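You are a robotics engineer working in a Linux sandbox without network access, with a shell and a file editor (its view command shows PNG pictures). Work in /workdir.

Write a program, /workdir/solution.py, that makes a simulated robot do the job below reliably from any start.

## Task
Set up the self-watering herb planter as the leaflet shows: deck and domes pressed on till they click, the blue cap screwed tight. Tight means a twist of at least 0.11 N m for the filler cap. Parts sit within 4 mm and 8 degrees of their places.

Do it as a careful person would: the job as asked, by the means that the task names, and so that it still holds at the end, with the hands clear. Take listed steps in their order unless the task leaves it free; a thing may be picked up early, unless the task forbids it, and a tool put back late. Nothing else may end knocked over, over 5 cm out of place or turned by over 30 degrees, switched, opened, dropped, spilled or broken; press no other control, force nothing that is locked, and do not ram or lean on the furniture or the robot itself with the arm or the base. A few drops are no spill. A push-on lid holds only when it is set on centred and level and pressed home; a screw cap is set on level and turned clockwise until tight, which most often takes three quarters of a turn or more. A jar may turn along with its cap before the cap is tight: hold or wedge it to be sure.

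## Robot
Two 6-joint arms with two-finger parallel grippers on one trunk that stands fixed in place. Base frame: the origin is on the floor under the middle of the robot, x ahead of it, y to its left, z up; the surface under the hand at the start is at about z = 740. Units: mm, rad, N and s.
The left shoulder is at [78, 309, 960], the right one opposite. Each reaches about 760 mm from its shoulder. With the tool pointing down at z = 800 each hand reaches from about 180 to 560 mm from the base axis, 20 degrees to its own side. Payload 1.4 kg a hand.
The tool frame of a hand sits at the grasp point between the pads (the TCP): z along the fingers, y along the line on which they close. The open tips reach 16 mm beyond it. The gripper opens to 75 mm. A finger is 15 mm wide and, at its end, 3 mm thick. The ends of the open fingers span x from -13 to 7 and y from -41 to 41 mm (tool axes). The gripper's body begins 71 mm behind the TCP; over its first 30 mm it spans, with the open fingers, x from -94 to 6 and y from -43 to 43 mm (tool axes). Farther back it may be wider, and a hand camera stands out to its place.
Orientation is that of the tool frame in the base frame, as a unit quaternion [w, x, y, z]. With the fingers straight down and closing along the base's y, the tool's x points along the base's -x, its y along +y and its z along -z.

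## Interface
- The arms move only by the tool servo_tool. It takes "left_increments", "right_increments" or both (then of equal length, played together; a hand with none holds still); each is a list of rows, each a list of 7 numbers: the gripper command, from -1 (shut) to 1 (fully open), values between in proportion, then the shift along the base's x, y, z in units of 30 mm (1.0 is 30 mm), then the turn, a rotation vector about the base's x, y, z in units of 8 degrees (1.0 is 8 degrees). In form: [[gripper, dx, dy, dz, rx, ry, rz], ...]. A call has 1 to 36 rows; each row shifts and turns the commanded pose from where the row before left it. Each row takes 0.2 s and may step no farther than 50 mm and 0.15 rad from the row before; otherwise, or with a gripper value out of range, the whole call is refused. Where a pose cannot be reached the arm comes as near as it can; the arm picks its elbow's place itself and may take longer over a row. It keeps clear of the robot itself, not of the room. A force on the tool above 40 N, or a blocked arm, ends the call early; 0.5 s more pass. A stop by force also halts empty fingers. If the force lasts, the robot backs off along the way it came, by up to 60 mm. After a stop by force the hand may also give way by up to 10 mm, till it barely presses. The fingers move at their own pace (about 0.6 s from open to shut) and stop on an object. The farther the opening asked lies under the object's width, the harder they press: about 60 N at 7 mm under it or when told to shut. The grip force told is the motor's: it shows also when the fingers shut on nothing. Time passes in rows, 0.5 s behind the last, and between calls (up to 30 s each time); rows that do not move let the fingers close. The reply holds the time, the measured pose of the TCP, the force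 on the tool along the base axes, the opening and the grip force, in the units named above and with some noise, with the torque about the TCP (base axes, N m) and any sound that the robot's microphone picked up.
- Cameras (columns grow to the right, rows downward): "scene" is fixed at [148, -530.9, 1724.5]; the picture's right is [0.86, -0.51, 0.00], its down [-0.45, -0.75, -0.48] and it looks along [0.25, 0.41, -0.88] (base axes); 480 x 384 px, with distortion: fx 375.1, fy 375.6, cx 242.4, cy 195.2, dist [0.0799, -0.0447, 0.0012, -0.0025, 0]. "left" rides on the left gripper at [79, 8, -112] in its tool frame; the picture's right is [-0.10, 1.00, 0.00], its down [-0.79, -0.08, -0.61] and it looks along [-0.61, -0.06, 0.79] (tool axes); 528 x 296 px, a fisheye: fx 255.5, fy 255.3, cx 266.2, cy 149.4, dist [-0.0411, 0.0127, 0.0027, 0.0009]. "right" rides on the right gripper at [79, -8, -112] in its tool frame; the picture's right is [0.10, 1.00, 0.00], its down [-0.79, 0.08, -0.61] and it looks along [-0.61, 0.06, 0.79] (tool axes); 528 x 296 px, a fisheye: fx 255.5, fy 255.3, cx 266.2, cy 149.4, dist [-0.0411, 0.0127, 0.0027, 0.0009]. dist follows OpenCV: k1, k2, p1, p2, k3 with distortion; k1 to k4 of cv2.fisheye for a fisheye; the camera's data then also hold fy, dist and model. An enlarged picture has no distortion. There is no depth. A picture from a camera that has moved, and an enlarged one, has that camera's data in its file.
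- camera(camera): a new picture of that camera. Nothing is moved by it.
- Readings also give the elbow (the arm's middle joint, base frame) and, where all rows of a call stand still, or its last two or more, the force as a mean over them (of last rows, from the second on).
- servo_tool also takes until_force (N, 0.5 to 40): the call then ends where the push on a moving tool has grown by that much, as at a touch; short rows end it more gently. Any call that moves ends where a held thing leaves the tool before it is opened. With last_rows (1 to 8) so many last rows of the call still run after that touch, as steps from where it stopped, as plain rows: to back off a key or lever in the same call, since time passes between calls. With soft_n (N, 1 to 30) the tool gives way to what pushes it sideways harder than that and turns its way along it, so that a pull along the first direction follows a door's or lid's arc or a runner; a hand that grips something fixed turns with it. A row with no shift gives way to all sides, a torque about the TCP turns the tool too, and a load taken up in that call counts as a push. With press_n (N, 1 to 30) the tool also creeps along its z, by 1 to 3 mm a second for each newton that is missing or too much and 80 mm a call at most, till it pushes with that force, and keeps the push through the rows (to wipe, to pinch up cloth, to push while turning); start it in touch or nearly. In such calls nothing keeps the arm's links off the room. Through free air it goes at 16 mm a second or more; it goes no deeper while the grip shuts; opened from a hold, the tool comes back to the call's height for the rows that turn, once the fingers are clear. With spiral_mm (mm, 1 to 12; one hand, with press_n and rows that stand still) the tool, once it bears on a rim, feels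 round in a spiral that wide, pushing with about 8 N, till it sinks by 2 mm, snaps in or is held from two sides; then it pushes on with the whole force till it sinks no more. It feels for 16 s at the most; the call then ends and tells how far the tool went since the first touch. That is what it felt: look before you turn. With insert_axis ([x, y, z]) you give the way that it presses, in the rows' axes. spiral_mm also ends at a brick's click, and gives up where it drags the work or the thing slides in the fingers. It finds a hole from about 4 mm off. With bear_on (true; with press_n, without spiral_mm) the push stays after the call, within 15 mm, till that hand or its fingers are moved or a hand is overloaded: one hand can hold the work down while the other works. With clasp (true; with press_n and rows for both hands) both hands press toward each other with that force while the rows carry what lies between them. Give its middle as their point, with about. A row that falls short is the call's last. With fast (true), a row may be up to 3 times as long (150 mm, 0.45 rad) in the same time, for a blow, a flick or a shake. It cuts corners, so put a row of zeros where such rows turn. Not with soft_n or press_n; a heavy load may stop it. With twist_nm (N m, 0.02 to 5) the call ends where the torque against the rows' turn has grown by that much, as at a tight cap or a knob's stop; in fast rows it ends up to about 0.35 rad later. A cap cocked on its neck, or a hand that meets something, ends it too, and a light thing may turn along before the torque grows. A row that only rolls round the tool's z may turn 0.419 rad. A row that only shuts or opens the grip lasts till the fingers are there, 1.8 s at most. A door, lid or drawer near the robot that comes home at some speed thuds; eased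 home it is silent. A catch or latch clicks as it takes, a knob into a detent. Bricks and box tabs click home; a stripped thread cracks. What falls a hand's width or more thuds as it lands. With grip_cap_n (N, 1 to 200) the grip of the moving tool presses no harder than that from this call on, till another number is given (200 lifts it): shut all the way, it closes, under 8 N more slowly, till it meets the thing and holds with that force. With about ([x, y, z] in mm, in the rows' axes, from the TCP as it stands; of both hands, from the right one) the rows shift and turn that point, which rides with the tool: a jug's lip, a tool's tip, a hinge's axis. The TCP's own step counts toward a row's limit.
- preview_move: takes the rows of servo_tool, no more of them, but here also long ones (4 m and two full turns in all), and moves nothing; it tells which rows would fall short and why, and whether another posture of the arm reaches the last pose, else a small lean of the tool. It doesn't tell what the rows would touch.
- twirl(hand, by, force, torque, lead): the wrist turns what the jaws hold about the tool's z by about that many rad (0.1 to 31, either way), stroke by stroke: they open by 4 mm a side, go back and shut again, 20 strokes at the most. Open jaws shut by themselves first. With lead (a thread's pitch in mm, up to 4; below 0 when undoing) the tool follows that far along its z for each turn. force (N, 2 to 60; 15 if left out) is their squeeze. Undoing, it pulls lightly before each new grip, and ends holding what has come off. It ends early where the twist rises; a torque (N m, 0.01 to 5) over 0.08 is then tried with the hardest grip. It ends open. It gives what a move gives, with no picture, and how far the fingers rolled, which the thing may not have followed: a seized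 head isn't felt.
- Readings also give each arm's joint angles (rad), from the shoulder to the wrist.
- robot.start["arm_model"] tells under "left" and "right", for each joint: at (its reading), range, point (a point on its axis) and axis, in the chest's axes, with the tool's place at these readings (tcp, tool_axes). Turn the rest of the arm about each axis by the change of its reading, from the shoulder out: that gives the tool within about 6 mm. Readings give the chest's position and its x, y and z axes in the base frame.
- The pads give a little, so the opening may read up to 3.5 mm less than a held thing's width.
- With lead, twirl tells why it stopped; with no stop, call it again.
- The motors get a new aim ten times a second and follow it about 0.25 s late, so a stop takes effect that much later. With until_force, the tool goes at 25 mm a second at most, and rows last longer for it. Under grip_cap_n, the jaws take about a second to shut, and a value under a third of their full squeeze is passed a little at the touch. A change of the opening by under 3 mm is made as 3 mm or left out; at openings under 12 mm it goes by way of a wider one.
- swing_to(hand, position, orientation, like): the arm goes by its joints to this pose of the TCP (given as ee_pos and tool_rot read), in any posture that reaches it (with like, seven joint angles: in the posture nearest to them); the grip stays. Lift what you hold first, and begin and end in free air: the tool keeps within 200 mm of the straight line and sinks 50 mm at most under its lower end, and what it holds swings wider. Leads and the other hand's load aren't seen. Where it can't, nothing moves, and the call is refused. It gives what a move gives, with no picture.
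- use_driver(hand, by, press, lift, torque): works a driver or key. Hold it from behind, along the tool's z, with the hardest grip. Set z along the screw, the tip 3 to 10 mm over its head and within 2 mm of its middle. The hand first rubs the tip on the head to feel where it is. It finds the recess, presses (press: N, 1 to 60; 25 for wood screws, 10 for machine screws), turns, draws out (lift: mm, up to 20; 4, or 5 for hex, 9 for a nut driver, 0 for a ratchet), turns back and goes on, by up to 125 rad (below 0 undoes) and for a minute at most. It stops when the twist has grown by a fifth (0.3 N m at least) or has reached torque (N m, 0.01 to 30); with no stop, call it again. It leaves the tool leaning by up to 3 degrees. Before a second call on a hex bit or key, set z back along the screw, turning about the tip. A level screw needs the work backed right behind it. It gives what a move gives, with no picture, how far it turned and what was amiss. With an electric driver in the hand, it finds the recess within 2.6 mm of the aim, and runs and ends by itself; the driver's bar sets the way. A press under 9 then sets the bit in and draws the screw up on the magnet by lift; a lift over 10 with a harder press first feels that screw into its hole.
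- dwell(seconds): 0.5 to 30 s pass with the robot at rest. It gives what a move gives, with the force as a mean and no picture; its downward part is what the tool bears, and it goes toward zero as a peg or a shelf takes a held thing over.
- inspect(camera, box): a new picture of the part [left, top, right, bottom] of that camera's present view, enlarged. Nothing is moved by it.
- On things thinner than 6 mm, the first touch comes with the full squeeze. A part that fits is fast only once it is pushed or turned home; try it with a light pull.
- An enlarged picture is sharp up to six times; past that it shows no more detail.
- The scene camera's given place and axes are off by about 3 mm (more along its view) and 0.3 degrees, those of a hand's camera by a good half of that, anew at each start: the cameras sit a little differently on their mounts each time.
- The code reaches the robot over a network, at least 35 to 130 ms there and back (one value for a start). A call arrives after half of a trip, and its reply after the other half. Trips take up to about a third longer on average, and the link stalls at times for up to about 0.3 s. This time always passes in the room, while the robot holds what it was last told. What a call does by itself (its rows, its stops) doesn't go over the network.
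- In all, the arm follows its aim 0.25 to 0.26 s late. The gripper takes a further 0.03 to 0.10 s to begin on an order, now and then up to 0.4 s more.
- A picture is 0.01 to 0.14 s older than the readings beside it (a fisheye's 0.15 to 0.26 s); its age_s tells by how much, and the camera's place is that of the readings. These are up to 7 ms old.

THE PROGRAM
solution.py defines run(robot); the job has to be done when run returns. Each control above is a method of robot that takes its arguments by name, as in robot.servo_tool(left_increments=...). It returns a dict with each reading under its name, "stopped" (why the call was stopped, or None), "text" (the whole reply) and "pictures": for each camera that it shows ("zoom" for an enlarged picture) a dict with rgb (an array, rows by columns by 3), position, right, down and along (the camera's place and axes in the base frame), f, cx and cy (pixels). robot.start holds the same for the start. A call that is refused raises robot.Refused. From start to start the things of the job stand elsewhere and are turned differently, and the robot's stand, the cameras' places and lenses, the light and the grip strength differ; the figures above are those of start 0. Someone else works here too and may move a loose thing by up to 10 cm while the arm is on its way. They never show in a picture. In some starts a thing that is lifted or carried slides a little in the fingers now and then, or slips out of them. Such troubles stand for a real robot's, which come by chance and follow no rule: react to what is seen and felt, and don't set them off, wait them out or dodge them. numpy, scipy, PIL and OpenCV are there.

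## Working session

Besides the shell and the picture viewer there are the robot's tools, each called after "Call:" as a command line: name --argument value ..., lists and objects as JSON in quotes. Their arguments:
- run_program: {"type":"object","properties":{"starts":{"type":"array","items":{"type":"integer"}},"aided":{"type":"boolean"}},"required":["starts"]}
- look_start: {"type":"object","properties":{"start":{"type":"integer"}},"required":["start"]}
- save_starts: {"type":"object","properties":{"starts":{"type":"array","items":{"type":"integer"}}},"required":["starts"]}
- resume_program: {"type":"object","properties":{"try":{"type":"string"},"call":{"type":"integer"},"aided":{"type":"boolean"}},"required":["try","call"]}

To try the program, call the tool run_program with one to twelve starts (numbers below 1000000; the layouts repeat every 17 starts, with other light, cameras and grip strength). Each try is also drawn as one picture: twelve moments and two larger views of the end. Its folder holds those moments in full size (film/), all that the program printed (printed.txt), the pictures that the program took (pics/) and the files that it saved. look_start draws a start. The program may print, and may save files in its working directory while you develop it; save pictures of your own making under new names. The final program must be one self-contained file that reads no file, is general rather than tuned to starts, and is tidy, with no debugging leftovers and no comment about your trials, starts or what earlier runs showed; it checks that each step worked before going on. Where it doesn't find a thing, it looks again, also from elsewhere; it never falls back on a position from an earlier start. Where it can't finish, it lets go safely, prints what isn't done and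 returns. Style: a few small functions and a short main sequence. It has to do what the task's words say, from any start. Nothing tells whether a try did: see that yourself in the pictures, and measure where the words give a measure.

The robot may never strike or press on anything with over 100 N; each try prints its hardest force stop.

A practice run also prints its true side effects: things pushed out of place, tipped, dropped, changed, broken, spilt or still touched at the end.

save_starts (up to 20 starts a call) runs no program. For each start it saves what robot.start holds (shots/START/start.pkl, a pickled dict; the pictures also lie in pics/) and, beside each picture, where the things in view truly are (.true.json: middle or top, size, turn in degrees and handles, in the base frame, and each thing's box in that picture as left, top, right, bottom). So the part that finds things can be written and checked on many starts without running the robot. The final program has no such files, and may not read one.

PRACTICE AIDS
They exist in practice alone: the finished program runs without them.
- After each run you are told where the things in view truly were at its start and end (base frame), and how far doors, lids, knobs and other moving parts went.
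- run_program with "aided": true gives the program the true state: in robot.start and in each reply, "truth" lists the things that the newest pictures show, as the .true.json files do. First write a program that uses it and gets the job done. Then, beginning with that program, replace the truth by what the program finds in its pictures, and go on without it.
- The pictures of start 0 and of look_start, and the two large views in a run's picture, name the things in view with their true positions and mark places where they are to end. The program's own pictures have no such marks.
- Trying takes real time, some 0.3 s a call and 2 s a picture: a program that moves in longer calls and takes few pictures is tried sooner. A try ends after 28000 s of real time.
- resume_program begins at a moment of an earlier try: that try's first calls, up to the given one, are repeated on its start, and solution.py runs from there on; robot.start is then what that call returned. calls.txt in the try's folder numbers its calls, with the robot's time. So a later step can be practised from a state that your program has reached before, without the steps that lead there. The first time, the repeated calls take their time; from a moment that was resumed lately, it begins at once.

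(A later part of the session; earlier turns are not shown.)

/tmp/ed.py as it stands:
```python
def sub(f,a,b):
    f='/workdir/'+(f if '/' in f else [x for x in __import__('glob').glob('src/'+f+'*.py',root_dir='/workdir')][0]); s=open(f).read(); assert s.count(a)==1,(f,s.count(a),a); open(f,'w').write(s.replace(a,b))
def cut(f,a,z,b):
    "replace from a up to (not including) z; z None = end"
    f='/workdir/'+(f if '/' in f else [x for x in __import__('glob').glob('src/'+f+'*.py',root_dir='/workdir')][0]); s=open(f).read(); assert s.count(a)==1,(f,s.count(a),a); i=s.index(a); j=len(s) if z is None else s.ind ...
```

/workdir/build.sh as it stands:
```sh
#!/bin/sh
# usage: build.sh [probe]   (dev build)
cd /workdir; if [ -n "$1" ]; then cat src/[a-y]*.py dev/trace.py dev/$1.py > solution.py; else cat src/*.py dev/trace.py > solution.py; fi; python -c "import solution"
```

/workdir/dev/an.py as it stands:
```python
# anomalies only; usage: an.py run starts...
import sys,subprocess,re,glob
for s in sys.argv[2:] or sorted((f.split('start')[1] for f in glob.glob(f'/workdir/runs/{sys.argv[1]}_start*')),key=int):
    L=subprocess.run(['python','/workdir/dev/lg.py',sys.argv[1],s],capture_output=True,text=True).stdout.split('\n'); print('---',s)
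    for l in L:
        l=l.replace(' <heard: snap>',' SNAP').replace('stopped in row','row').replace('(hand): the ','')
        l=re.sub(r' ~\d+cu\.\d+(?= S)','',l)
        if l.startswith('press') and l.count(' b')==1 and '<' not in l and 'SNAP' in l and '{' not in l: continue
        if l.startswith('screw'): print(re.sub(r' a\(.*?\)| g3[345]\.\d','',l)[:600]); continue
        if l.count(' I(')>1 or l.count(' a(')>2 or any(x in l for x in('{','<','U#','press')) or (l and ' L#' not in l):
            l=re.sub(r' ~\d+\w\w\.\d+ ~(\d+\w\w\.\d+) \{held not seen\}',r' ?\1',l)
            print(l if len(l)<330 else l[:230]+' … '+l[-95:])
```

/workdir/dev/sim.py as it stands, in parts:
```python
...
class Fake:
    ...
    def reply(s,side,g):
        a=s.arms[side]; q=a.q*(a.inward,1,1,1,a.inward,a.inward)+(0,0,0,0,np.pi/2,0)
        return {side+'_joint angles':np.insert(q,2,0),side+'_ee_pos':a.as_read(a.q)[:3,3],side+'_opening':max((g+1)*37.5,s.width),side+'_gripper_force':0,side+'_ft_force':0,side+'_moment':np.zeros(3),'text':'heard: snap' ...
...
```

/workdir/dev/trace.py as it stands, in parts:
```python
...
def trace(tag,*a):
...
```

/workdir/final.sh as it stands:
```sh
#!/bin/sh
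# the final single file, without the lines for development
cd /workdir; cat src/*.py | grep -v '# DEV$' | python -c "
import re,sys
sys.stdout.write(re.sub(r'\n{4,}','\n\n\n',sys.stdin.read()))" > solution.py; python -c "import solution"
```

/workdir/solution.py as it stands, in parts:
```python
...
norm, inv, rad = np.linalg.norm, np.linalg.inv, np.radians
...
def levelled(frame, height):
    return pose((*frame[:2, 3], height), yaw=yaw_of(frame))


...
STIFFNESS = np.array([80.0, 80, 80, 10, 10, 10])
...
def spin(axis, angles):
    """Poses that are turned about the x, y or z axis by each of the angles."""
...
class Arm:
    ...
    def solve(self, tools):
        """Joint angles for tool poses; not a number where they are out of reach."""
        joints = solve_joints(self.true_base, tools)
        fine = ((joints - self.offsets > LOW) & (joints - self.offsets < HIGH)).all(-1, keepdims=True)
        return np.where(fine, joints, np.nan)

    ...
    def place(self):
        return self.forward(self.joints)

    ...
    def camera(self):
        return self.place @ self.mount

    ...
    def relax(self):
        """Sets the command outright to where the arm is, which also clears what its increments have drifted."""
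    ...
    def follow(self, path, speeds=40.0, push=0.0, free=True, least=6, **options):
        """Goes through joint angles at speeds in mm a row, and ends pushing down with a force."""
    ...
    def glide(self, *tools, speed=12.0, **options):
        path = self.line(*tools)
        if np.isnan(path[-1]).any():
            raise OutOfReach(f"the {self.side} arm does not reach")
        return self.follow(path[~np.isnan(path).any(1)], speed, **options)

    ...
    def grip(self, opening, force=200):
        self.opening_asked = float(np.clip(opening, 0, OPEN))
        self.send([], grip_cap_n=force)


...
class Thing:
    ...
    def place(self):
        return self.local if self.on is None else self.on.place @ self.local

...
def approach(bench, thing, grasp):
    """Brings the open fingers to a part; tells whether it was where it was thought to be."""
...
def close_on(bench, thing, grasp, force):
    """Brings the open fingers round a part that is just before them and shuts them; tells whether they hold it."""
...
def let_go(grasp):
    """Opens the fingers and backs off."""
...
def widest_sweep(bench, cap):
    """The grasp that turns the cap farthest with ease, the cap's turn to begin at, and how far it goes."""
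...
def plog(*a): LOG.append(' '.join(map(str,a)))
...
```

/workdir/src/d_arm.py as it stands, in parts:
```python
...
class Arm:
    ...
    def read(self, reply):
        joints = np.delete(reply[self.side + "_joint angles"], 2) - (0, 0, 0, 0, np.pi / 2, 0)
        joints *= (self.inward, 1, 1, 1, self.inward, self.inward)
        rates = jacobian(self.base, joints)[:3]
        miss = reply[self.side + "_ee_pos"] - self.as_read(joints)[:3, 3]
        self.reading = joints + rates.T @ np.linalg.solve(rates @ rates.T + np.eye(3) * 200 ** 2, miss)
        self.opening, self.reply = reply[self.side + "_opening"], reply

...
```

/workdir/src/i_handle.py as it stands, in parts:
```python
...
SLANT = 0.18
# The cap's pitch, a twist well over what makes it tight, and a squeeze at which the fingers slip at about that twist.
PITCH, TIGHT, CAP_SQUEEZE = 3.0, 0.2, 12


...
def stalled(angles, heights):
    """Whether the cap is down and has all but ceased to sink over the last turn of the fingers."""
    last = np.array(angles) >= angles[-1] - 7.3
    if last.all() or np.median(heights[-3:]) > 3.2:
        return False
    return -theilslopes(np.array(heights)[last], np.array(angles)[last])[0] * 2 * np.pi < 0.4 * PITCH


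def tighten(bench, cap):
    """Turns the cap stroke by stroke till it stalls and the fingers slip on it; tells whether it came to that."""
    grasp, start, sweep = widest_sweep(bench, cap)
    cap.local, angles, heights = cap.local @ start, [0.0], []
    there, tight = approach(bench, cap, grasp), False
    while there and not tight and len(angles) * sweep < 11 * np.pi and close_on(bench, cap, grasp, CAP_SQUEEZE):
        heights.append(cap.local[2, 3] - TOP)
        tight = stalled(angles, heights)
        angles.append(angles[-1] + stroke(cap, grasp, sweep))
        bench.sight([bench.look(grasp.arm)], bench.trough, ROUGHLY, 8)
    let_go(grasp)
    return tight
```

```bash
cd /workdir && cat dev/p14.py; cat res.sh; cat runs/023_start88/printed.txt | cut -c1-200 | head -40; grep -A200 '== screw' runs/021_start88/log.txt | grep -v '~' | tail -16 | cut -c1-200; tail -8 runs/025_start107/calls.txt; grep '#####' runs/025_start107/log.txt runs/025_start111/log.txt | grep cap
```

```text
def capt(bench,arm):
    r=bench.robot.camera(camera=arm.side); T={t['name']:t for t in r.get('truth',[])} if isinstance(r.get('truth'),list) else {t['name']:t for t in r['truth']['things']}
    c=T.get('filler cap'); d=T.get('planter deck') or T.get('planter trough')
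    return (c and (c['centre'],c['yaw']), d and d['yaw'])
def probe(bench):
    for a in bench.arms: a.read(bench.robot.start); a.aim=a.as_read(a.reading); a.opening_asked=a.opening
    bench.active=None
    cap = bench.loose('cap')[0]; cap.on = bench.trough; cap.local = pose((*NECK_XY, TOP+1.5)); cap.mouth=0
    grasp, start, sweep = widest_sweep(bench, cap); arm=grasp.arm
    cap.local = cap.local @ start
    print(approach(bench, cap, grasp))
    for force in (12, 20, 35):
        print('close',close_on(bench, cap, grasp, force),arm.opening,arm.reply[arm.side+'_gripper_force'],capt(bench,arm))
        begin, held = levelled(cap.place, cap.place[2, 3]), inv(cap.place) @ arm.place
        held[:3, :3] = grasp.hold[:3, :3]; arm.burden=-2.0
        for deg in (2,4,7,10,20,40,70):
            path=arm.solve(begin @ spin(2, -np.array([rad(deg)])) @ held)
            arm.follow(path,23.0,free=False)
            print(force,deg,'turned %.1f'%np.degrees(-gap(begin @ held, arm.place)[5]),'lag %.2f'%(STIFFNESS[5] * (path[-1] - arm.joints)[5]),arm.reply[arm.side+'_moment'],arm.opening,arm.reply[arm.side+'_gripper_force'],capt(bench,arm),flush=True)
            if force>30 and deg>=10: break
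        arm.burden=0.0; arm.relax(); arm.grip(grasp.width+20)
        arm.glide(*(begin @ spin(2, -np.linspace(rad(deg), 0, 8)) @ grasp.hold), speed=35)
    let_go(grasp)
STEPS['cap']=probe
#!/bin/sh
# usage: res.sh try step [stop]   (dev build that resumes from a snapshot)
cd /workdir; ./build.sh; python - "$@" <<'P'
import sys,pickle,zlib,base64
b=open(f'runs/{sys.argv[1]}/snap_{sys.argv[2]}.pkl','rb').read()
open('solution.py','a').write(f"STATE={base64.b64encode(zlib.compress(b))!r}\n"+(f"STOP={sys.argv[3]!r}\n" if len(sys.argv)>3 else '')); print('call',pickle.loads(b)['n'])
P
True
close True 34.3 13.9 (([501.0, 136.0, 819.0], 149.0), 88.0)
12 2 turned 1.5 lag 0.13 [-0.1, -0.09, 0.06] 34.3 14.1 (([501.0, 136.0, 819.0], 149.0), 88.0)
12 4 turned 3.4 lag 0.13 [-0.04, -0.04, 0.09] 34.3 13.0 (([501.0, 136.0, 819.0], 149.0), 88.0)
12 7 turned 6.7 lag 0.08 [-0.04, -0.01, 0.09] 33.8 12.4 (([501.0, 136.0, 819.0], 149.0), 88.0)
12 10 turned 9.9 lag 0.03 [0.03, 0.01, 0.03] 33.6 9.6 (([501.0, 136.0, 819.0], 149.0), 88.0)
12 20 turned 18.7 lag 0.25 [-0.1, -0.03, 0.14] 33.8 11.5 (([501.0, 136.0, 819.0], 149.0), 88.0)
12 40 turned 39.4 lag 0.08 [0.05, -0.02, 0.04] 33.6 9.5 (([501.0, 136.0, 819.0], 149.0), 88.0)
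12 70 turned 68.6 lag 0.13 [0.03, 0.01, 0.16] 32.4 11.6 (([501.0, 136.0, 819.0], 149.0), 88.0)
close True 34.1 20.3 (([501.0, 136.0, 819.0], 149.0), 88.0)
20 2 turned 1.1 lag 0.18 [0.1, 0.04, 0.15] 34.1 20.1 (([501.0, 136.0, 819.0], 149.0), 88.0)
20 4 turned 3.0 lag 0.19 [-0.08, -0.08, 0.07] 34.1 19.0 (([501.0, 136.0, 819.0], 149.0), 88.0)
20 7 turned 6.3 lag 0.15 [-0.04, 0.08, 0.06] 33.6 17.8 (([501.0, 136.0, 819.0], 149.0), 88.0)
20 10 turned 9.7 lag 0.05 [-0.03, -0.04, 0.07] 33.4 16.1 (([501.0, 136.0, 819.0], 149.0), 88.0)
20 20 turned 17.8 lag 0.40 [-0.05, 0.06, 0.32] 33.6 16.6 (([501.0, 136.0, 819.0], 149.0), 88.0)
20 40 turned 38.7 lag 0.20 [0.02, -0.01, 0.17] 33.1 19.8 (([501.0, 136.0, 819.0], 149.0), 88.0)
20 70 turned 67.8 lag 0.08 [0.0, -0.01, -0.01] 0.0 37.2 (([501.0, 136.0, 819.0], 149.0), 87.0)
close True 34.1 31.1 (([501.0, 136.0, 819.0], 149.0), 87.0)
35 2 turned 1.1 lag 0.19 [0.16, -0.03, 0.21] 33.8 30.9 (([501.0, 136.0, 819.0], 149.0), 87.0)
35 4 turned 2.8 lag 0.25 [0.13, 0.05, 0.26] 33.8 30.8 (([501.0, 136.0, 819.0], 149.0), 87.0)
35 7 turned 6.1 lag 0.21 [-0.05, 0.02, 0.13] 33.6 30.3 (([501.0, 136.0, 819.0], 149.0), 87.0)
35 10 turned 9.6 lag 0.09 [-0.05, -0.04, 0.05] 33.4 28.5 (([501.0, 136.0, 819.0], 149.0), 87.0)
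  grip 34.3 13.8 [ 0.6 -0.2  0.8]
  stroke 100 0.09 2.96 2.01 86.87 -0.01
  at 0 [1.4 0.  0.2]
  grip 34.3 13.9 [-0.2 -0.1  0.5]
   > left stopped in row 16 (left hand): the torque grew by the amount asked; the commanded pose is now the measured one
  stroke 46 inf 2.31 1.55 86.92 -0.06
  at 0 [ 0.7 -0.2  0.3]
  grip 34.3 14.3 [0.6 0.7 0.5]
  stroke 100 0.07 1.9 1.37 86.92 0.02
  at 0 [-0.3  0.2 -0.4]
  grip 34.3 13.5 [-0.4  0.7 -0.1]
   > left stopped in row 28 (left hand): the held thing left the tool; the commanded pose is now the measured one
  stroke 93 inf 1.91 1.4 86.93 0.01
  at 0 [ 0.5 -0.8 -0. ]
  grip 34.3 13.0 [ 0.8 -0.3 -0.1]
  stroke 100 0.1 1.96 1.34 86.87 0.02
857 1536.3 s swing_to
858 1537.5 s servo_tool
859 1542.2 s servo_tool
860 1542.3 s camera
861 1543.2 s swing_to
862 1546.1 s servo_tool
863 1546.9 s swing_to
864 1552.4 s servo_tool
runs/025_start107/log.txt:##### cap call 707 t 1197 cpu 62
runs/025_start111/log.txt:##### cap call 707 t 1110 cpu 68
```

```bash
cd /workdir && cat > dev/p15.py <<'E'
def capt(bench,arm):
    r=bench.robot.camera(camera=arm.side); T={t['name']:t for t in r.get('truth',[])} if isinstance(r.get('truth'),list) else {t['name']:t for t in r['truth']['things']}
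    c=T.get('filler cap'); d=T.get('planter deck') or T.get('planter trough')
    return (c and (c['centre'][2],c['yaw']), d and d['yaw'])
_stroke,_tighten=stroke,tighten
def stroke(cap,grasp,sweep):
    x=_stroke(cap,grasp,sweep); plog('   TRUE',capt(BENCH,grasp.arm)); return x
def tighten(bench,cap):
    global BENCH; BENCH=bench
    ok=_tighten(bench,cap)
    if not ok: return ok
    grasp, start, sweep = widest_sweep(bench, cap); arm=grasp.arm
    cap.local = cap.local @ start
    plog('PROBE',approach(bench, cap, grasp))
    for force in (20, 30):
        plog('PROBE close',close_on(bench, cap, grasp, force),arm.opening,arm.reply[arm.side+'_gripper_force'],capt(bench,arm))
        begin, held = levelled(cap.place, cap.place[2, 3]), inv(cap.place) @ arm.place
        held[:3, :3] = grasp.hold[:3, :3]; arm.burden=-2.0
        for deg in (4,9,14,19,24,29):
            path=arm.solve(begin @ spin(2, -np.array([rad(deg)])) @ held)
            arm.follow(path,23.0,free=False)
            plog('PROBE',force,deg,'lag %.2f'%(STIFFNESS[5] * (path[-1] - arm.joints)[5]),arm.reply[arm.side+'_moment'][2],arm.opening,capt(bench,arm))
        arm.burden=0.0; arm.relax(); arm.grip(grasp.width+20)
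        arm.glide(*(begin @ spin(2, -np.linspace(rad(deg), 0, 8)) @ grasp.hold), speed=35)
    let_go(grasp)
    return ok
E
./build.sh && cat dev/p15.py >> solution.py && python -c "import solution"
```

```text
(no output)
```

Call:
run_program --starts '[107,111,103,90,124,128,139,140]' --aided true

```text
start 107: the program ran to its end; ended at 1580 s after 903 calls; force stops 0; side effects: none; picture: runs/026_start107/film.png
truly, at the start (base frame, mm): planter trough middle [572.0, -6.0, 772.0], turned -98.0 degrees; clay wick middle [689.0, -443.0, 760.0], turned 131.0 degrees; plant cup middle [308.0, 403.0, 761.0], turned -70.0 degrees; peat pellet middle [617.0, 429.0, 763.0], turned 0.0 degrees; basil marker middle [575.0, -353.0, 770.0], turned -94.0 degrees; clay wick middle [417.0, -219.0, 760.0], turned -70.0 degrees; plant cup middle [534.0, 469.0, 761.0], turned -40.0 degrees; peat pellet middle [352.0, 245.0, 763.0], turned 31.0 degrees; thyme marker middle [585.0, -214.0, 770.0], turned -94.0 degrees; clay wick middle [452.0, -3.0, 760.0], turned 157.0 degrees; plant cup middle [458.0, 198.0, 761.0], turned 162.0 degrees; peat pellet middle [468.0, 293.0, 763.0], turned 133.0 degrees; mint marker middle [580.0, -284.0, 770.0], turned -94.0 degrees; level float middle [454.0, -145.0, 781.0], turned -70.0 degrees; planter deck middle [347.0, -21.0, 757.0], turned -96.0 degrees; seed dome middle [549.0, 223.0, 762.0], turned -2.0 degrees
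truly, at the end (base frame, mm): planter trough middle [572.0, -7.0, 772.0], turned -98.0 degrees; plant cup middle [575.0, -47.0, 804.0], turned -171.0 degrees; peat pellet middle [575.0, -46.0, 810.0], turned -86.0 degrees; basil marker middle [543.0, 98.0, 832.0], turned -98.0 degrees; plant cup middle [585.0, 22.0, 804.0], turned -89.0 degrees; peat pellet middle [585.0, 22.0, 810.0], turned 9.0 degrees; thyme marker middle [533.0, 30.0, 832.0], turned -99.0 degrees; plant cup middle [595.0, 91.0, 804.0], turned 163.0 degrees; peat pellet middle [595.0, 91.0, 810.0], turned 114.0 degrees; mint marker middle [523.0, -39.0, 832.0], turned -98.0 degrees; level float middle [529.0, -112.0, 787.0], turned -70.0 degrees; planter deck middle [572.0, -7.0, 815.0], turned -98.0 degrees; seed dome middle [595.0, 91.0, 836.0], turned -2.0 degrees; seed dome middle [575.0, -47.0, 836.0], turned -14.0 degrees; seed dome middle [585.0, 22.0, 836.0], turned -14.0 degrees; filler cap middle [578.0, -119.0, 819.0], turned -35.0 degrees

start 111: the program ran to its end; ended at 1472 s after 911 calls; force stops 0; side effects: none; picture: runs/026_start111/film.png
truly, at the start (base frame, mm): planter trough middle [524.0, -48.0, 772.0], turned -90.0 degrees; clay wick middle [300.0, -345.0, 760.0], turned 75.0 degrees; plant cup middle [409.0, 297.0, 761.0], turned 127.0 degrees; peat pellet middle [656.0, 376.0, 763.0], turned 75.0 degrees; basil marker middle [524.0, -463.0, 770.0], turned -97.0 degrees; clay wick middle [536.0, -253.0, 760.0], turned -73.0 degrees; plant cup middle [741.0, 155.0, 761.0], turned 103.0 degrees; peat pellet middle [639.0, 111.0, 763.0], turned 31.0 degrees; thyme marker middle [541.0, -324.0, 770.0], turned -97.0 degrees; clay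 wick middle [380.0, -417.0, 760.0], turned -42.0 degrees; plant cup middle [567.0, 181.0, 761.0], turned 21.0 degrees; peat pellet middle [495.0, 150.0, 763.0], turned 116.0 degrees; mint marker middle [532.0, -393.0, 770.0], turned -97.0 degrees; level float middle [418.0, -195.0, 781.0], turned -74.0 degrees; planter deck middle [353.0, 1.0, 757.0], turned -76.0 degrees; seed dome middle [728.0, 238.0, 762.0], turned 117.0 degrees
truly, at the end (base frame, mm): planter trough middle [520.0, -49.0, 772.0], turned -92.0 degrees; plant cup middle [528.0, -89.0, 804.0], turned 46.0 degrees; peat pellet middle [528.0, -88.0, 810.0], turned 23.0 degrees; basil marker middle [479.0, 52.0, 832.0], turned -92.0 degrees; plant cup middle [530.0, -20.0, 804.0], turned 47.0 degrees; peat pellet middle [530.0, -20.0, 810.0], turned 0.0 degrees; thyme marker middle [477.0, -18.0, 832.0], turned -91.0 degrees; mint marker middle [476.0, -88.0, 832.0], turned -91.0 degrees; level float middle [490.0, -158.0, 787.0], turned -77.0 degrees; planter deck middle [520.0, -49.0, 815.0], turned -92.0 degrees; seed dome middle [530.0, -20.0, 836.0], turned 95.0 degrees; seed dome middle [528.0, -89.0, 836.0], turned -110.0 degrees; seed dome middle [531.0, 50.0, 836.0], turned -27.0 degrees; filler cap middle [539.0, -160.0, 819.0], turned -10.0 degrees; wick holder middle [369.0, -318.0, 748.0], turned -90.0 degrees; marker holder middle [533.0, -393.0, 750.0], turned -97.0 degrees

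start 103: the program ran to its end; ended at 1531 s after 931 calls; force stops 0; side effects: none; picture: runs/026_start103/film.png
truly, at the start (base frame, mm): planter trough middle [530.0, 33.0, 772.0], turned -93.0 degrees; clay wick middle [516.0, -196.0, 760.0], turned -121.0 degrees; plant cup middle [619.0, 278.0, 761.0], turned 77.0 degrees; peat pellet middle [341.0, 355.0, 763.0], turned -180.0 degrees; basil marker middle [580.0, -336.0, 770.0], turned -89.0 degrees; clay wick middle [439.0, -386.0, 760.0], turned 3.0 degrees; plant cup middle [421.0, 418.0, 761.0], turned 26.0 degrees; peat pellet middle [573.0, 365.0, 763.0], turned -106.0 degrees; thyme marker middle [577.0, -196.0, 770.0], turned -89.0 degrees; clay wick middle [766.0, -260.0, 760.0], turned 152.0 degrees; plant cup middle [395.0, 496.0, 761.0], turned -178.0 degrees; peat pellet middle [305.0, 407.0, 763.0], turned 85.0 degrees; mint marker middle [579.0, -266.0, 770.0], turned -89.0 degrees; level float middle [521.0, -238.0, 781.0], turned -77.0 degrees; planter deck middle [358.0, 45.0, 757.0], turned -93.0 degrees; seed dome middle [448.0, 312.0, 762.0], turned 58.0 degrees
truly, at the end (base frame, mm): planter trough middle [531.0, 32.0, 772.0], turned -93.0 degrees; plant cup middle [544.0, 131.0, 804.0], turned 54.0 degrees; peat pellet middle [541.0, 62.0, 810.0], turned 105.0 degrees; basil marker middle [492.0, 134.0, 832.0], turned -93.0 degrees; plant cup middle [541.0, 62.0, 804.0], turned -32.0 degrees; peat pellet middle [544.0, 131.0, 810.0], turned -142.0 degrees; thyme marker middle [489.0, 65.0, 832.0], turned -93.0 degrees; plant cup middle [537.0, -8.0, 804.0], turned 116.0 degrees; peat pellet middle [537.0, -8.0, 810.0], turned -7.0 degrees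; mint marker middle [485.0, -5.0, 832.0], turned -93.0 degrees; level float middle [496.0, -76.0, 787.0], turned -59.0 degrees; planter deck middle [531.0, 32.0, 815.0], turned -93.0 degrees; seed dome middle [544.0, 131.0, 836.0], turned 34.0 degrees; seed dome middle [541.0, 62.0, 836.0], turned 60.0 degrees; seed dome middle [537.0, -8.0, 836.0], turned 104.0 degrees; filler cap middle [547.0, -79.0, 819.0], turned -81.0 degrees

start 90: the program ran to its end; ended at 1533 s after 891 calls; force stops 0; side effects: none; picture: runs/026_start90/film.png
truly, at the start (base frame, mm): planter trough middle [572.0, -6.0, 772.0], turned -98.0 degrees; clay wick middle [689.0, -443.0, 760.0], turned 131.0 degrees; plant cup middle [308.0, 403.0, 761.0], turned -70.0 degrees; peat pellet middle [617.0, 429.0, 763.0], turned 0.0 degrees; basil marker middle [575.0, -353.0, 770.0], turned -94.0 degrees; clay wick middle [417.0, -219.0, 760.0], turned -70.0 degrees; plant cup middle [534.0, 469.0, 761.0], turned -40.0 degrees; peat pellet middle [352.0, 245.0, 763.0], turned 31.0 degrees; thyme marker middle [585.0, -214.0, 770.0], turned -94.0 degrees; clay wick middle [452.0, -3.0, 760.0], turned 157.0 degrees; plant cup middle [458.0, 198.0, 761.0], turned 162.0 degrees; peat pellet middle [468.0, 293.0, 763.0], turned 133.0 degrees; mint marker middle [580.0, -284.0, 770.0], turned -94.0 degrees; level float middle [454.0, -145.0, 781.0], turned -70.0 degrees; planter deck middle [347.0, -21.0, 757.0], turned -96.0 degrees; seed dome middle [549.0, 223.0, 762.0], turned -2.0 degrees
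truly, at the end (base frame, mm): planter trough middle [571.0, -7.0, 772.0], turned -99.0 degrees; plant cup middle [574.0, -47.0, 804.0], turned -150.0 degrees; peat pellet middle [574.0, -48.0, 810.0], turned -56.0 degrees; basil marker middle [542.0, 98.0, 832.0], turned -99.0 degrees; plant cup middle [584.0, 21.0, 804.0], turned -84.0 degrees; peat pellet middle [584.0, 21.0, 810.0], turned 12.0 degrees; thyme marker middle [532.0, 30.0, 832.0], turned -99.0 degrees; plant cup middle [594.0, 91.0, 804.0], turned 154.0 degrees; peat pellet middle [595.0, 91.0, 810.0], turned 114.0 degrees; mint marker middle [522.0, -39.0, 832.0], turned -98.0 degrees; level float middle [528.0, -112.0, 787.0], turned -70.0 degrees; planter deck middle [571.0, -7.0, 815.0], turned -98.0 degrees; seed dome middle [594.0, 91.0, 836.0], turned -1.0 degrees; seed dome middle [574.0, -47.0, 836.0], turned -14.0 degrees; seed dome middle [584.0, 21.0, 836.0], turned -14.0 degrees; filler cap middle [577.0, -119.0, 819.0], turned -47.0 degrees

start 124: the program ran to its end; ended at 1535 s after 919 calls; force stops 0; side effects: none; picture: runs/026_start124/film.png
truly, at the start (base frame, mm): planter trough middle [572.0, -6.0, 772.0], turned -98.0 degrees; clay wick middle [689.0, -443.0, 760.0], turned 131.0 degrees; plant cup middle [308.0, 403.0, 761.0], turned -70.0 degrees; peat pellet middle [617.0, 429.0, 763.0], turned 0.0 degrees; basil marker middle [575.0, -353.0, 770.0], turned -94.0 degrees; clay wick middle [417.0, -219.0, 760.0], turned -70.0 degrees; plant cup middle [534.0, 469.0, 761.0], turned -40.0 degrees; peat pellet middle [352.0, 245.0, 763.0], turned 31.0 degrees; thyme marker middle [585.0, -214.0, 770.0], turned -94.0 degrees; clay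 wick middle [452.0, -3.0, 760.0], turned 157.0 degrees; plant cup middle [458.0, 198.0, 761.0], turned 162.0 degrees; peat pellet middle [468.0, 293.0, 763.0], turned 133.0 degrees; mint marker middle [580.0, -284.0, 770.0], turned -94.0 degrees; level float middle [454.0, -145.0, 781.0], turned -70.0 degrees; planter deck middle [347.0, -21.0, 757.0], turned -96.0 degrees; seed dome middle [549.0, 223.0, 762.0], turned -2.0 degrees
truly, at the end (base frame, mm): planter trough middle [570.0, -7.0, 772.0], turned -99.0 degrees; plant cup middle [572.0, -47.0, 804.0], turned -151.0 degrees; peat pellet middle [572.0, -47.0, 810.0], turned -47.0 degrees; basil marker middle [543.0, 99.0, 832.0], turned -100.0 degrees; plant cup middle [583.0, 22.0, 804.0], turned -90.0 degrees; peat pellet middle [583.0, 21.0, 810.0], turned 13.0 degrees; thyme marker middle [531.0, 30.0, 832.0], turned -100.0 degrees; plant cup middle [594.0, 91.0, 804.0], turned 152.0 degrees; peat pellet middle [594.0, 90.0, 810.0], turned 113.0 degrees; mint marker middle [521.0, -39.0, 832.0], turned -99.0 degrees; level float middle [525.0, -111.0, 787.0], turned -71.0 degrees; planter deck middle [570.0, -7.0, 815.0], turned -99.0 degrees; seed dome middle [594.0, 91.0, 836.0], turned -5.0 degrees; seed dome middle [572.0, -47.0, 836.0], turned -16.0 degrees; seed dome middle [583.0, 22.0, 836.0], turned -15.0 degrees; filler cap middle [575.0, -119.0, 819.0], turned -36.0 degrees

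start 128: the program ran to its end; ended at 1517 s after 903 calls; force stops 0; side effects: none; picture: runs/026_start128/film.png
truly, at the start (base frame, mm): planter trough middle [524.0, -48.0, 772.0], turned -90.0 degrees; clay wick middle [300.0, -345.0, 760.0], turned 75.0 degrees; plant cup middle [409.0, 297.0, 761.0], turned 127.0 degrees; peat pellet middle [656.0, 376.0, 763.0], turned 75.0 degrees; basil marker middle [524.0, -463.0, 770.0], turned -97.0 degrees; clay wick middle [536.0, -253.0, 760.0], turned -73.0 degrees; plant cup middle [741.0, 155.0, 761.0], turned 103.0 degrees; peat pellet middle [639.0, 111.0, 763.0], turned 31.0 degrees; thyme marker middle [541.0, -324.0, 770.0], turned -97.0 degrees; clay wick middle [380.0, -417.0, 760.0], turned -42.0 degrees; plant cup middle [567.0, 181.0, 761.0], turned 21.0 degrees; peat pellet middle [495.0, 150.0, 763.0], turned 116.0 degrees; mint marker middle [532.0, -393.0, 770.0], turned -97.0 degrees; level float middle [418.0, -195.0, 781.0], turned -74.0 degrees; planter deck middle [353.0, 1.0, 757.0], turned -76.0 degrees; seed dome middle [728.0, 238.0, 762.0], turned 117.0 degrees
truly, at the end (base frame, mm): planter trough middle [519.0, -50.0, 772.0], turned -93.0 degrees; plant cup middle [526.0, -90.0, 804.0], turned 25.0 degrees; peat pellet middle [532.0, 49.0, 810.0], turned 30.0 degrees; basil marker middle [479.0, 52.0, 832.0], turned -93.0 degrees; plant cup middle [528.0, -21.0, 804.0], turned 60.0 degrees; peat pellet middle [526.0, -89.0, 810.0], turned -21.0 degrees; thyme marker middle [476.0, -18.0, 832.0], turned -92.0 degrees; plant cup middle [531.0, 49.0, 804.0], turned -2.0 degrees; peat pellet middle [528.0, -21.0, 810.0], turned 108.0 degrees;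 mint marker middle [473.0, -87.0, 832.0], turned -92.0 degrees; level float middle [486.0, -158.0, 787.0], turned -78.0 degrees; planter deck middle [519.0, -50.0, 815.0], turned -93.0 degrees; seed dome middle [526.0, -90.0, 836.0], turned 94.0 degrees; seed dome middle [531.0, 49.0, 836.0], turned -103.0 degrees; seed dome middle [528.0, -21.0, 836.0], turned -30.0 degrees; filler cap middle [536.0, -161.0, 819.0], turned 0.0 degrees

start 139: the program ran to its end; ended at 1505 s after 893 calls; force stops 0; side effects: none; picture: runs/026_start139/film.png
truly, at the start (base frame, mm): planter trough middle [521.0, 26.0, 772.0], turned 86.0 degrees; clay wick middle [422.0, -161.0, 760.0], turned -103.0 degrees; plant cup middle [657.0, 268.0, 761.0], turned -19.0 degrees; peat pellet middle [348.0, 468.0, 763.0], turned -45.0 degrees; basil marker middle [574.0, -352.0, 770.0], turned -82.0 degrees; clay wick middle [511.0, -152.0, 760.0], turned -88.0 degrees; plant cup middle [417.0, 258.0, 761.0], turned -152.0 degrees; peat pellet middle [732.0, 499.0, 763.0], turned -38.0 degrees; thyme marker middle [555.0, -213.0, 770.0], turned -82.0 degrees; clay wick middle [269.0, -199.0, 760.0], turned 131.0 degrees; plant cup middle [626.0, 385.0, 761.0], turned 91.0 degrees; peat pellet middle [281.0, 333.0, 763.0], turned 122.0 degrees; mint marker middle [564.0, -282.0, 770.0], turned -82.0 degrees; level float middle [431.0, -234.0, 781.0], turned -100.0 degrees; planter deck middle [362.0, 52.0, 757.0], turned -89.0 degrees; seed dome middle [528.0, 291.0, 762.0], turned -165.0 degrees
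truly, at the end (base frame, mm): planter trough middle [520.0, 27.0, 772.0], turned 86.0 degrees; plant cup middle [511.0, -3.0, 804.0], turned -44.0 degrees; peat pellet middle [511.0, -3.0, 810.0], turned -110.0 degrees; basil marker middle [558.0, -76.0, 832.0], turned -93.0 degrees; plant cup middle [506.0, -73.0, 804.0], turned 175.0 degrees; peat pellet middle [506.0, -73.0, 810.0], turned -101.0 degrees; plant cup middle [516.0, 67.0, 804.0], turned 67.0 degrees; peat pellet middle [516.0, 67.0, 810.0], turned 42.0 degrees; mint marker middle [567.0, 64.0, 832.0], turned -95.0 degrees; level float middle [555.0, 135.0, 787.0], turned -43.0 degrees; planter deck middle [520.0, 27.0, 815.0], turned 86.0 degrees; seed dome middle [516.0, 67.0, 836.0], turned 172.0 degrees; seed dome middle [511.0, -3.0, 836.0], turned 173.0 degrees; seed dome middle [506.0, -73.0, 836.0], turned 78.0 degrees; filler cap middle [506.0, 138.0, 819.0], turned 137.0 degrees; wick holder middle [369.0, -218.0, 748.0], turned -90.0 degrees

start 140: the program ran to its end; ended at 1375 s after 830 calls; force stops 0; side effects: none; picture: runs/026_start140/film.png
truly, at the start (base frame, mm): planter trough middle [520.0, 35.0, 772.0], turned 85.0 degrees; clay wick middle [233.0, -174.0, 760.0], turned 105.0 degrees; plant cup middle [259.0, 268.0, 761.0], turned -159.0 degrees; peat pellet middle [284.0, 514.0, 763.0], turned -24.0 degrees; basil marker middle [502.0, -310.0, 770.0], turned -92.0 degrees; clay wick middle [538.0, -371.0, 760.0], turned -28.0 degrees; plant cup middle [384.0, 332.0, 761.0], turned -36.0 degrees; peat pellet middle [606.0, 362.0, 763.0], turned -62.0 degrees; thyme marker middle [506.0, -170.0, 770.0], turned -92.0 degrees; clay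 wick middle [364.0, -134.0, 760.0], turned -118.0 degrees; plant cup middle [269.0, 410.0, 761.0], turned -159.0 degrees; peat pellet middle [690.0, 430.0, 763.0], turned -151.0 degrees; mint marker middle [504.0, -240.0, 770.0], turned -92.0 degrees; level float middle [397.0, -193.0, 781.0], turned -59.0 degrees; planter deck middle [285.0, 42.0, 757.0], turned -90.0 degrees; seed dome middle [527.0, 282.0, 762.0], turned 13.0 degrees
truly, at the end (base frame, mm): planter trough middle [520.0, 36.0, 772.0], turned 85.0 degrees; plant cup middle [503.0, -63.0, 804.0], turned 156.0 degrees; peat pellet middle [516.0, 77.0, 810.0], turned -110.0 degrees; basil marker middle [554.0, -67.0, 832.0], turned -95.0 degrees; plant cup middle [510.0, 7.0, 804.0], turned -62.0 degrees; peat pellet middle [510.0, 7.0, 810.0], turned -107.0 degrees; thyme marker middle [561.0, 3.0, 832.0], turned -96.0 degrees; plant cup middle [515.0, 76.0, 804.0], turned 115.0 degrees; peat pellet middle [503.0, -63.0, 810.0], turned 161.0 degrees; mint marker middle [567.0, 73.0, 832.0], turned -95.0 degrees; level float middle [557.0, 144.0, 787.0], turned -13.0 degrees; planter deck middle [520.0, 36.0, 815.0], turned 85.0 degrees; seed dome middle [510.0, 7.0, 836.0], turned -23.0 degrees; seed dome middle [503.0, -63.0, 836.0], turned -58.0 degrees; seed dome middle [515.0, 76.0, 836.0], turned 102.0 degrees; filler cap middle [507.0, 148.0, 819.0], turned -26.0 degrees
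```

```bash
cd /workdir && ./final.sh && python - <<'E'
import re,glob
for s in (107,111,103,90,124,128,139,140):
    L=open(f'runs/026_start{s}/log.txt').read().split('\n'); o=''; p=''
    for l in L:
        if l.startswith('  stroke'): o+=' | '+l.split()[2]
        if 'TRUE' in l:
            m=re.findall(r'-?[\d.]+|None',l); o+=' '+(f'{(float(m[1])-float(m[2]))%360:.0f}' if len(m)==3 and 'None' not in m else '?')
        if l.startswith('PROBE 20') or l.startswith('PROBE 30'):
            m=re.findall(r'-?[\d.]+|None',l); p+=f' {m[2]}/{m[3]}:'+(f'{(float(m[6])-float(m[7]))%360:.0f}' if len(m)==8 and 'None' not in m else '?')
    print(s,'…'+o[-130:]); print('    probe',p)
E
python dev/an.py 026 | grep -v ^screw | grep -e '{' -e '<' -e --- | cut -c1-300
```

```text
107 … | 0.06 ? | 0.0 ? | 0.02 ? | 0.01 ? | 0.0 ? | -0.0 ? | -0.0 ? | 0.01 ? | 0.25 ? | 0.1 ? | 0.26 ? | 0.36 ? | 0.35 ? | 0.3 ?
    probe  0.16/0.13:? 0.07/0.09:? 0.35/0.28:? 0.40/0.31:? 0.36/0.26:? 0.30/0.29:? 0.28/0.19:? 0.29/0.16:? 0.44/0.45:? 0.57/0.63:? 0.58/0.53:? 0.60/0.59:?
111 … | 0.11 ? | 0.08 ? | 0.11 ? | 0.07 ? | 0.11 ? | 0.08 ? | 0.1 ? | 0.04 ? | 0.22 ? | 0.07 ? | 0.08 ? | 0.09 ? | 0.11 ? | 0.09 ?
    probe  0.32/0.3:? 0.24/0.11:? 0.21/0.18:81 0.10/0.11:81 0.29/0.25:81 0.39/0.32:81 0.46/0.53:? 0.39/0.33:? 0.32/0.3:? 0.12/0.15:82 0.35/0.36:82 0.36/0.35:82
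103 … | 0.06 ? | 0.07 ? | 0.06 ? | 0.03 ? | 0.05 ? | 0.12 ? | 0.14 ? | 0.07 ? | 0.26 ? | 0.23 ? | 0.22 ? | 0.16 ? | 0.09 ? | 0.25 ?
    probe  0.22/0.27:? 0.29/0.33:? 0.30/0.24:? 0.24/0.24:? 0.16/0.19:? 0.12/0.13:? 0.24/0.28:? 0.51/0.47:? 0.55/0.46:? 0.44/0.39:? 0.29/0.2:? 0.21/0.18:?
90 … | 0.06 ? | -0.02 ? | 0.03 ? | 0.02 ? | 0.04 ? | 0.05 ? | 0.08 ? | 0.07 ? | 0.25 ? | 0.07 ? | 0.08 ? | 0.12 ? | 0.07 ? | 0.17 ?
    probe  0.26/0.25:? 0.18/0.18:? 0.13/0.1:? 0.04/0.03:? 0.18/0.21:? 0.33/0.33:? 0.39/0.48:? 0.40/0.38:? 0.28/0.17:? 0.03/0.02:? 0.31/0.26:? 0.48/0.4:?
124 … | -0.02 ? | 0.02 ? | 0.03 ? | 0.01 ? | 0.03 ? | 0.05 ? | -0.01 ? | 0.0 ? | 0.15 ? | 0.36 ? | 0.33 ? | 0.29 ? | 0.22 ? | inf ?
    probe  0.16/0.18:? 0.09/0.1:? 0.35/0.31:? 0.45/0.35:? 0.45/0.34:? 0.34/0.22:? 0.35/0.33:? 0.22/0.12:? 0.40/0.38:? 0.63/0.66:? 0.65/0.64:? 0.58/0.56:?
128 … | 0.15 ? | 0.13 ? | 0.16 ? | 0.12 ? | 0.14 ? | 0.11 ? | 0.09 ? | 0.03 ? | 0.24 ? | 0.35 ? | 0.31 ? | 0.28 ? | 0.28 ? | 0.29 ?
    probe  0.31/0.36:? 0.31/0.27:? 0.18/0.19:? 0.13/0.1:? 0.32/0.29:? 0.48/0.42:? 0.46/0.44:? 0.40/0.33:? 0.14/0.08:? 0.28/0.26:? 0.37/0.38:? 0.25/0.14:?
139 … | 0.11 ? | 0.11 ? | 0.1 ? | 0.16 ? | 0.08 ? | 0.07 ? | 0.12 ? | 0.25 ? | 0.16 ? | inf ?
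    probe  0.28/0.25:? 0.31/0.28:? 0.28/0.18:? 0.17/0.09:? 0.27/0.17:? 0.54/0.53:? 0.48/0.44:? 0.54/0.51:? 0.41/0.33:? 0.27/0.18:? 0.36/0.38:? 0.57/0.53:?
140 … | -0.02 ? | 0.12 ? | 0.06 ? | 0.09 ? | 0.07 ? | 0.07 ? | 0.06 ? | 0.14 ? | 0.19 ? | 0.22 ? | 0.24 ? | 0.18 ?
    probe  0.09/0.05:? 0.38/0.33:? 0.46/0.4:? 0.38/0.28:? 0.30/0.23:? 0.20/0.14:? 0.16/0.21:? 0.50/0.57:? 0.71/0.67:? 0.59/0.53:? 0.45/0.42:? 0.37/0.3:?
--- 90
--- 103
wick@780,-252,740 R61 w10 >342,45,753 c8.26 a(-3,3,0) g8.4 {way -3.6} h#20(2,0,-1,0,1,0) D(2,-1,0,1) L#22(2,0,0,0)
--- 107
--- 111
cup@748,148,740 L61 w40 >388,-92,740 c4.71 a(1,6,-1) a(0,0,-2) g38.2 ~64cu.55 ~64cu.57 ~64cu.58 ?64cu.58 h#64(1,0,-2,0,0,0) D(2,0,1,1) U#65(0,0,0,0) {find cup [388. -92. 740.]} ~67cu.54 ~68cu.23 ~69cu.35 {found cup [390.6 -98.  740.3] 0.9}
--- 124
--- 128
cup@744,148,740 L57 w40 >388,-92,740 c4.57 a(0,1,1) g38.9 h#63(0,0,1,0,0,0) D(4,0,2,1) U#64(0,0,0,0) {find cup [388. -92. 740.]} ~66cu.33 ~67cu.27 ~68cu.28 {found cup [389.7 -99.8 739.5] 1.57}
--- 139
deck@362,48,740 L-15 w8 >362,48,740 c4.01 a(1,-3,1) g7.7 {way -12.2} h#51(-1,1,1,0,0,0) D(-3,2,1,1) L#52(-4,3,1,0)
--- 140
deck@289,39,740 L0 w8 >344,79,740 c4.1 a(0,-4,2) g7.8 {way -1.1} h#40(2,1,2,0,1,0) D(-2,-1,0,0) L#41(-3,0,0,0)
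cup@392,332,740 L28 w40 >515,3,784 c1.82 ~61cu.01 {find cup [392. 332. 740.]} ~62cu.00 ~63cu.51 ~64cu.27 ~65cu.25 ~66cu.00 {found cup [445.4 253.8 740.6] 0.66}
```

```bash
cd /workdir && for s in 107 111 103 90 124 128 139 140; do echo $s; grep -E 'TRUE|PROBE' runs/026_start$s/log.txt | sed -E 's/ +TRUE //; s/PROBE [0-9]+ [0-9]+ lag \S+ \S+ \S+ /P/; s/PROBE close \S+ \S+ \S+ /C/' | tail -22 | tr '\n' ' ' | tr -d '(),' | cut -c1-700; echo; done
```

```text
107
None -98.0 None -98.0 None -98.0 None -98.0 None -98.0 None -98.0 None -98.0 PROBE True CNone -98.0 PNone -98.0 PNone -98.0 PNone -98.0 PNone -98.0 PNone -98.0 PNone -98.0 CNone -98.0 PNone -98.0 PNone -98.0 PNone -98.0 PNone -98.0 PNone -98.0 PNone -98.0 

111
None -91.0 None -91.0 None -91.0 None -91.0 None -91.0 None -91.0 None -91.0 PROBE True CNone -91.0 PNone -91.0 PNone -91.0 P819.0 -10.0 -91.0 P819.0 -10.0 -91.0 P819.0 -10.0 -91.0 P819.0 -10.0 -91.0 CNone -92.0 PNone -92.0 PNone -92.0 PNone -92.0 P819.0 -10.0 -92.0 P819.0 -10.0 -92.0 P819.0 -10.0 -92.0 

103
None -93.0 None -93.0 None -93.0 None -93.0 None -93.0 None -93.0 None -93.0 PROBE True CNone -93.0 PNone -93.0 PNone -93.0 PNone -93.0 PNone -93.0 PNone -93.0 PNone -93.0 CNone -93.0 PNone -93.0 PNone -93.0 PNone -93.0 PNone -93.0 PNone -93.0 PNone -93.0 

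90
None -98.0 None -98.0 None -98.0 None -98.0 None -98.0 None -98.0 None -98.0 PROBE True CNone -98.0 PNone -98.0 PNone -98.0 PNone -98.0 PNone -98.0 PNone -98.0 PNone -98.0 CNone -98.0 PNone -98.0 PNone -98.0 PNone -98.0 PNone -98.0 PNone -98.0 PNone -98.0 

124
None -99.0 None -99.0 None -99.0 None -99.0 None -99.0 None -99.0 None -99.0 PROBE True CNone -99.0 PNone -99.0 PNone -99.0 PNone -99.0 PNone -99.0 PNone -99.0 PNone -99.0 CNone -99.0 PNone -99.0 PNone -99.0 PNone -99.0 PNone -99.0 PNone -99.0 PNone -99.0 

128
None -91.0 None -91.0 None -91.0 None -91.0 None -92.0 None -92.0 None -92.0 PROBE True CNone -93.0 PNone -93.0 PNone -93.0 PNone -93.0 PNone -93.0 PNone -93.0 PNone -93.0 CNone -93.0 PNone -93.0 PNone -93.0 PNone -93.0 PNone -93.0 PNone -93.0 PNone -93.0 

139
None 86.0 None 86.0 None 86.0 None 86.0 None 86.0 None 86.0 None 86.0 PROBE True CNone 86.0 PNone 86.0 PNone 86.0 PNone 86.0 PNone 86.0 PNone 86.0 PNone 86.0 CNone 86.0 PNone 86.0 PNone 86.0 PNone 86.0 PNone 86.0 PNone 86.0 PNone 86.0 

140
None 85.0 None 85.0 None 85.0 None 85.0 None 85.0 None 85.0 None 85.0 PROBE True CNone 85.0 PNone 85.0 PNone 85.0 PNone 85.0 PNone 85.0 PNone 85.0 PNone 85.0 CNone 85.0 PNone 85.0 PNone 85.0 PNone 85.0 PNone 85.0 PNone 85.0 PNone 85.0 
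```

```bash
cd /workdir && grep -il crack runs/026*/log.txt; python - <<'E'
exec(open('/tmp/ed.py').read())
sub('i','''# The cap's pitch, a twist well over what makes it tight, and a squeeze at which the fingers slip at about that twist.
PITCH, TIGHT, CAP_SQUEEZE = 3.0, 0.2, 12
''','''# The cap's pitch, a twist well over what makes it tight, a squeeze that slips at about that twist, and a firmer one.
PITCH, TIGHT, CAP_SQUEEZE, LAST_SQUEEZE = 3.0, 0.2, 12, 19
''')
sub('i','''        tight = stalled(angles, heights)
''','''        tight = stalled(angles, heights)
        if tight:
            grasp.arm.grip(0, LAST_SQUEEZE)
            trace("say", "  firm", grasp.arm.reply[grasp.arm.side + "_gripper_force"])  # DEV
''')
sub('i','''"""Turns the cap stroke by stroke till it stalls and the fingers slip on it; tells whether it came to that."""''','''"""Turns the cap stroke by stroke till it stalls, then once more in a firmer grip; tells whether it came to that."""''')
E
./build.sh
```

```text
(no output)
```

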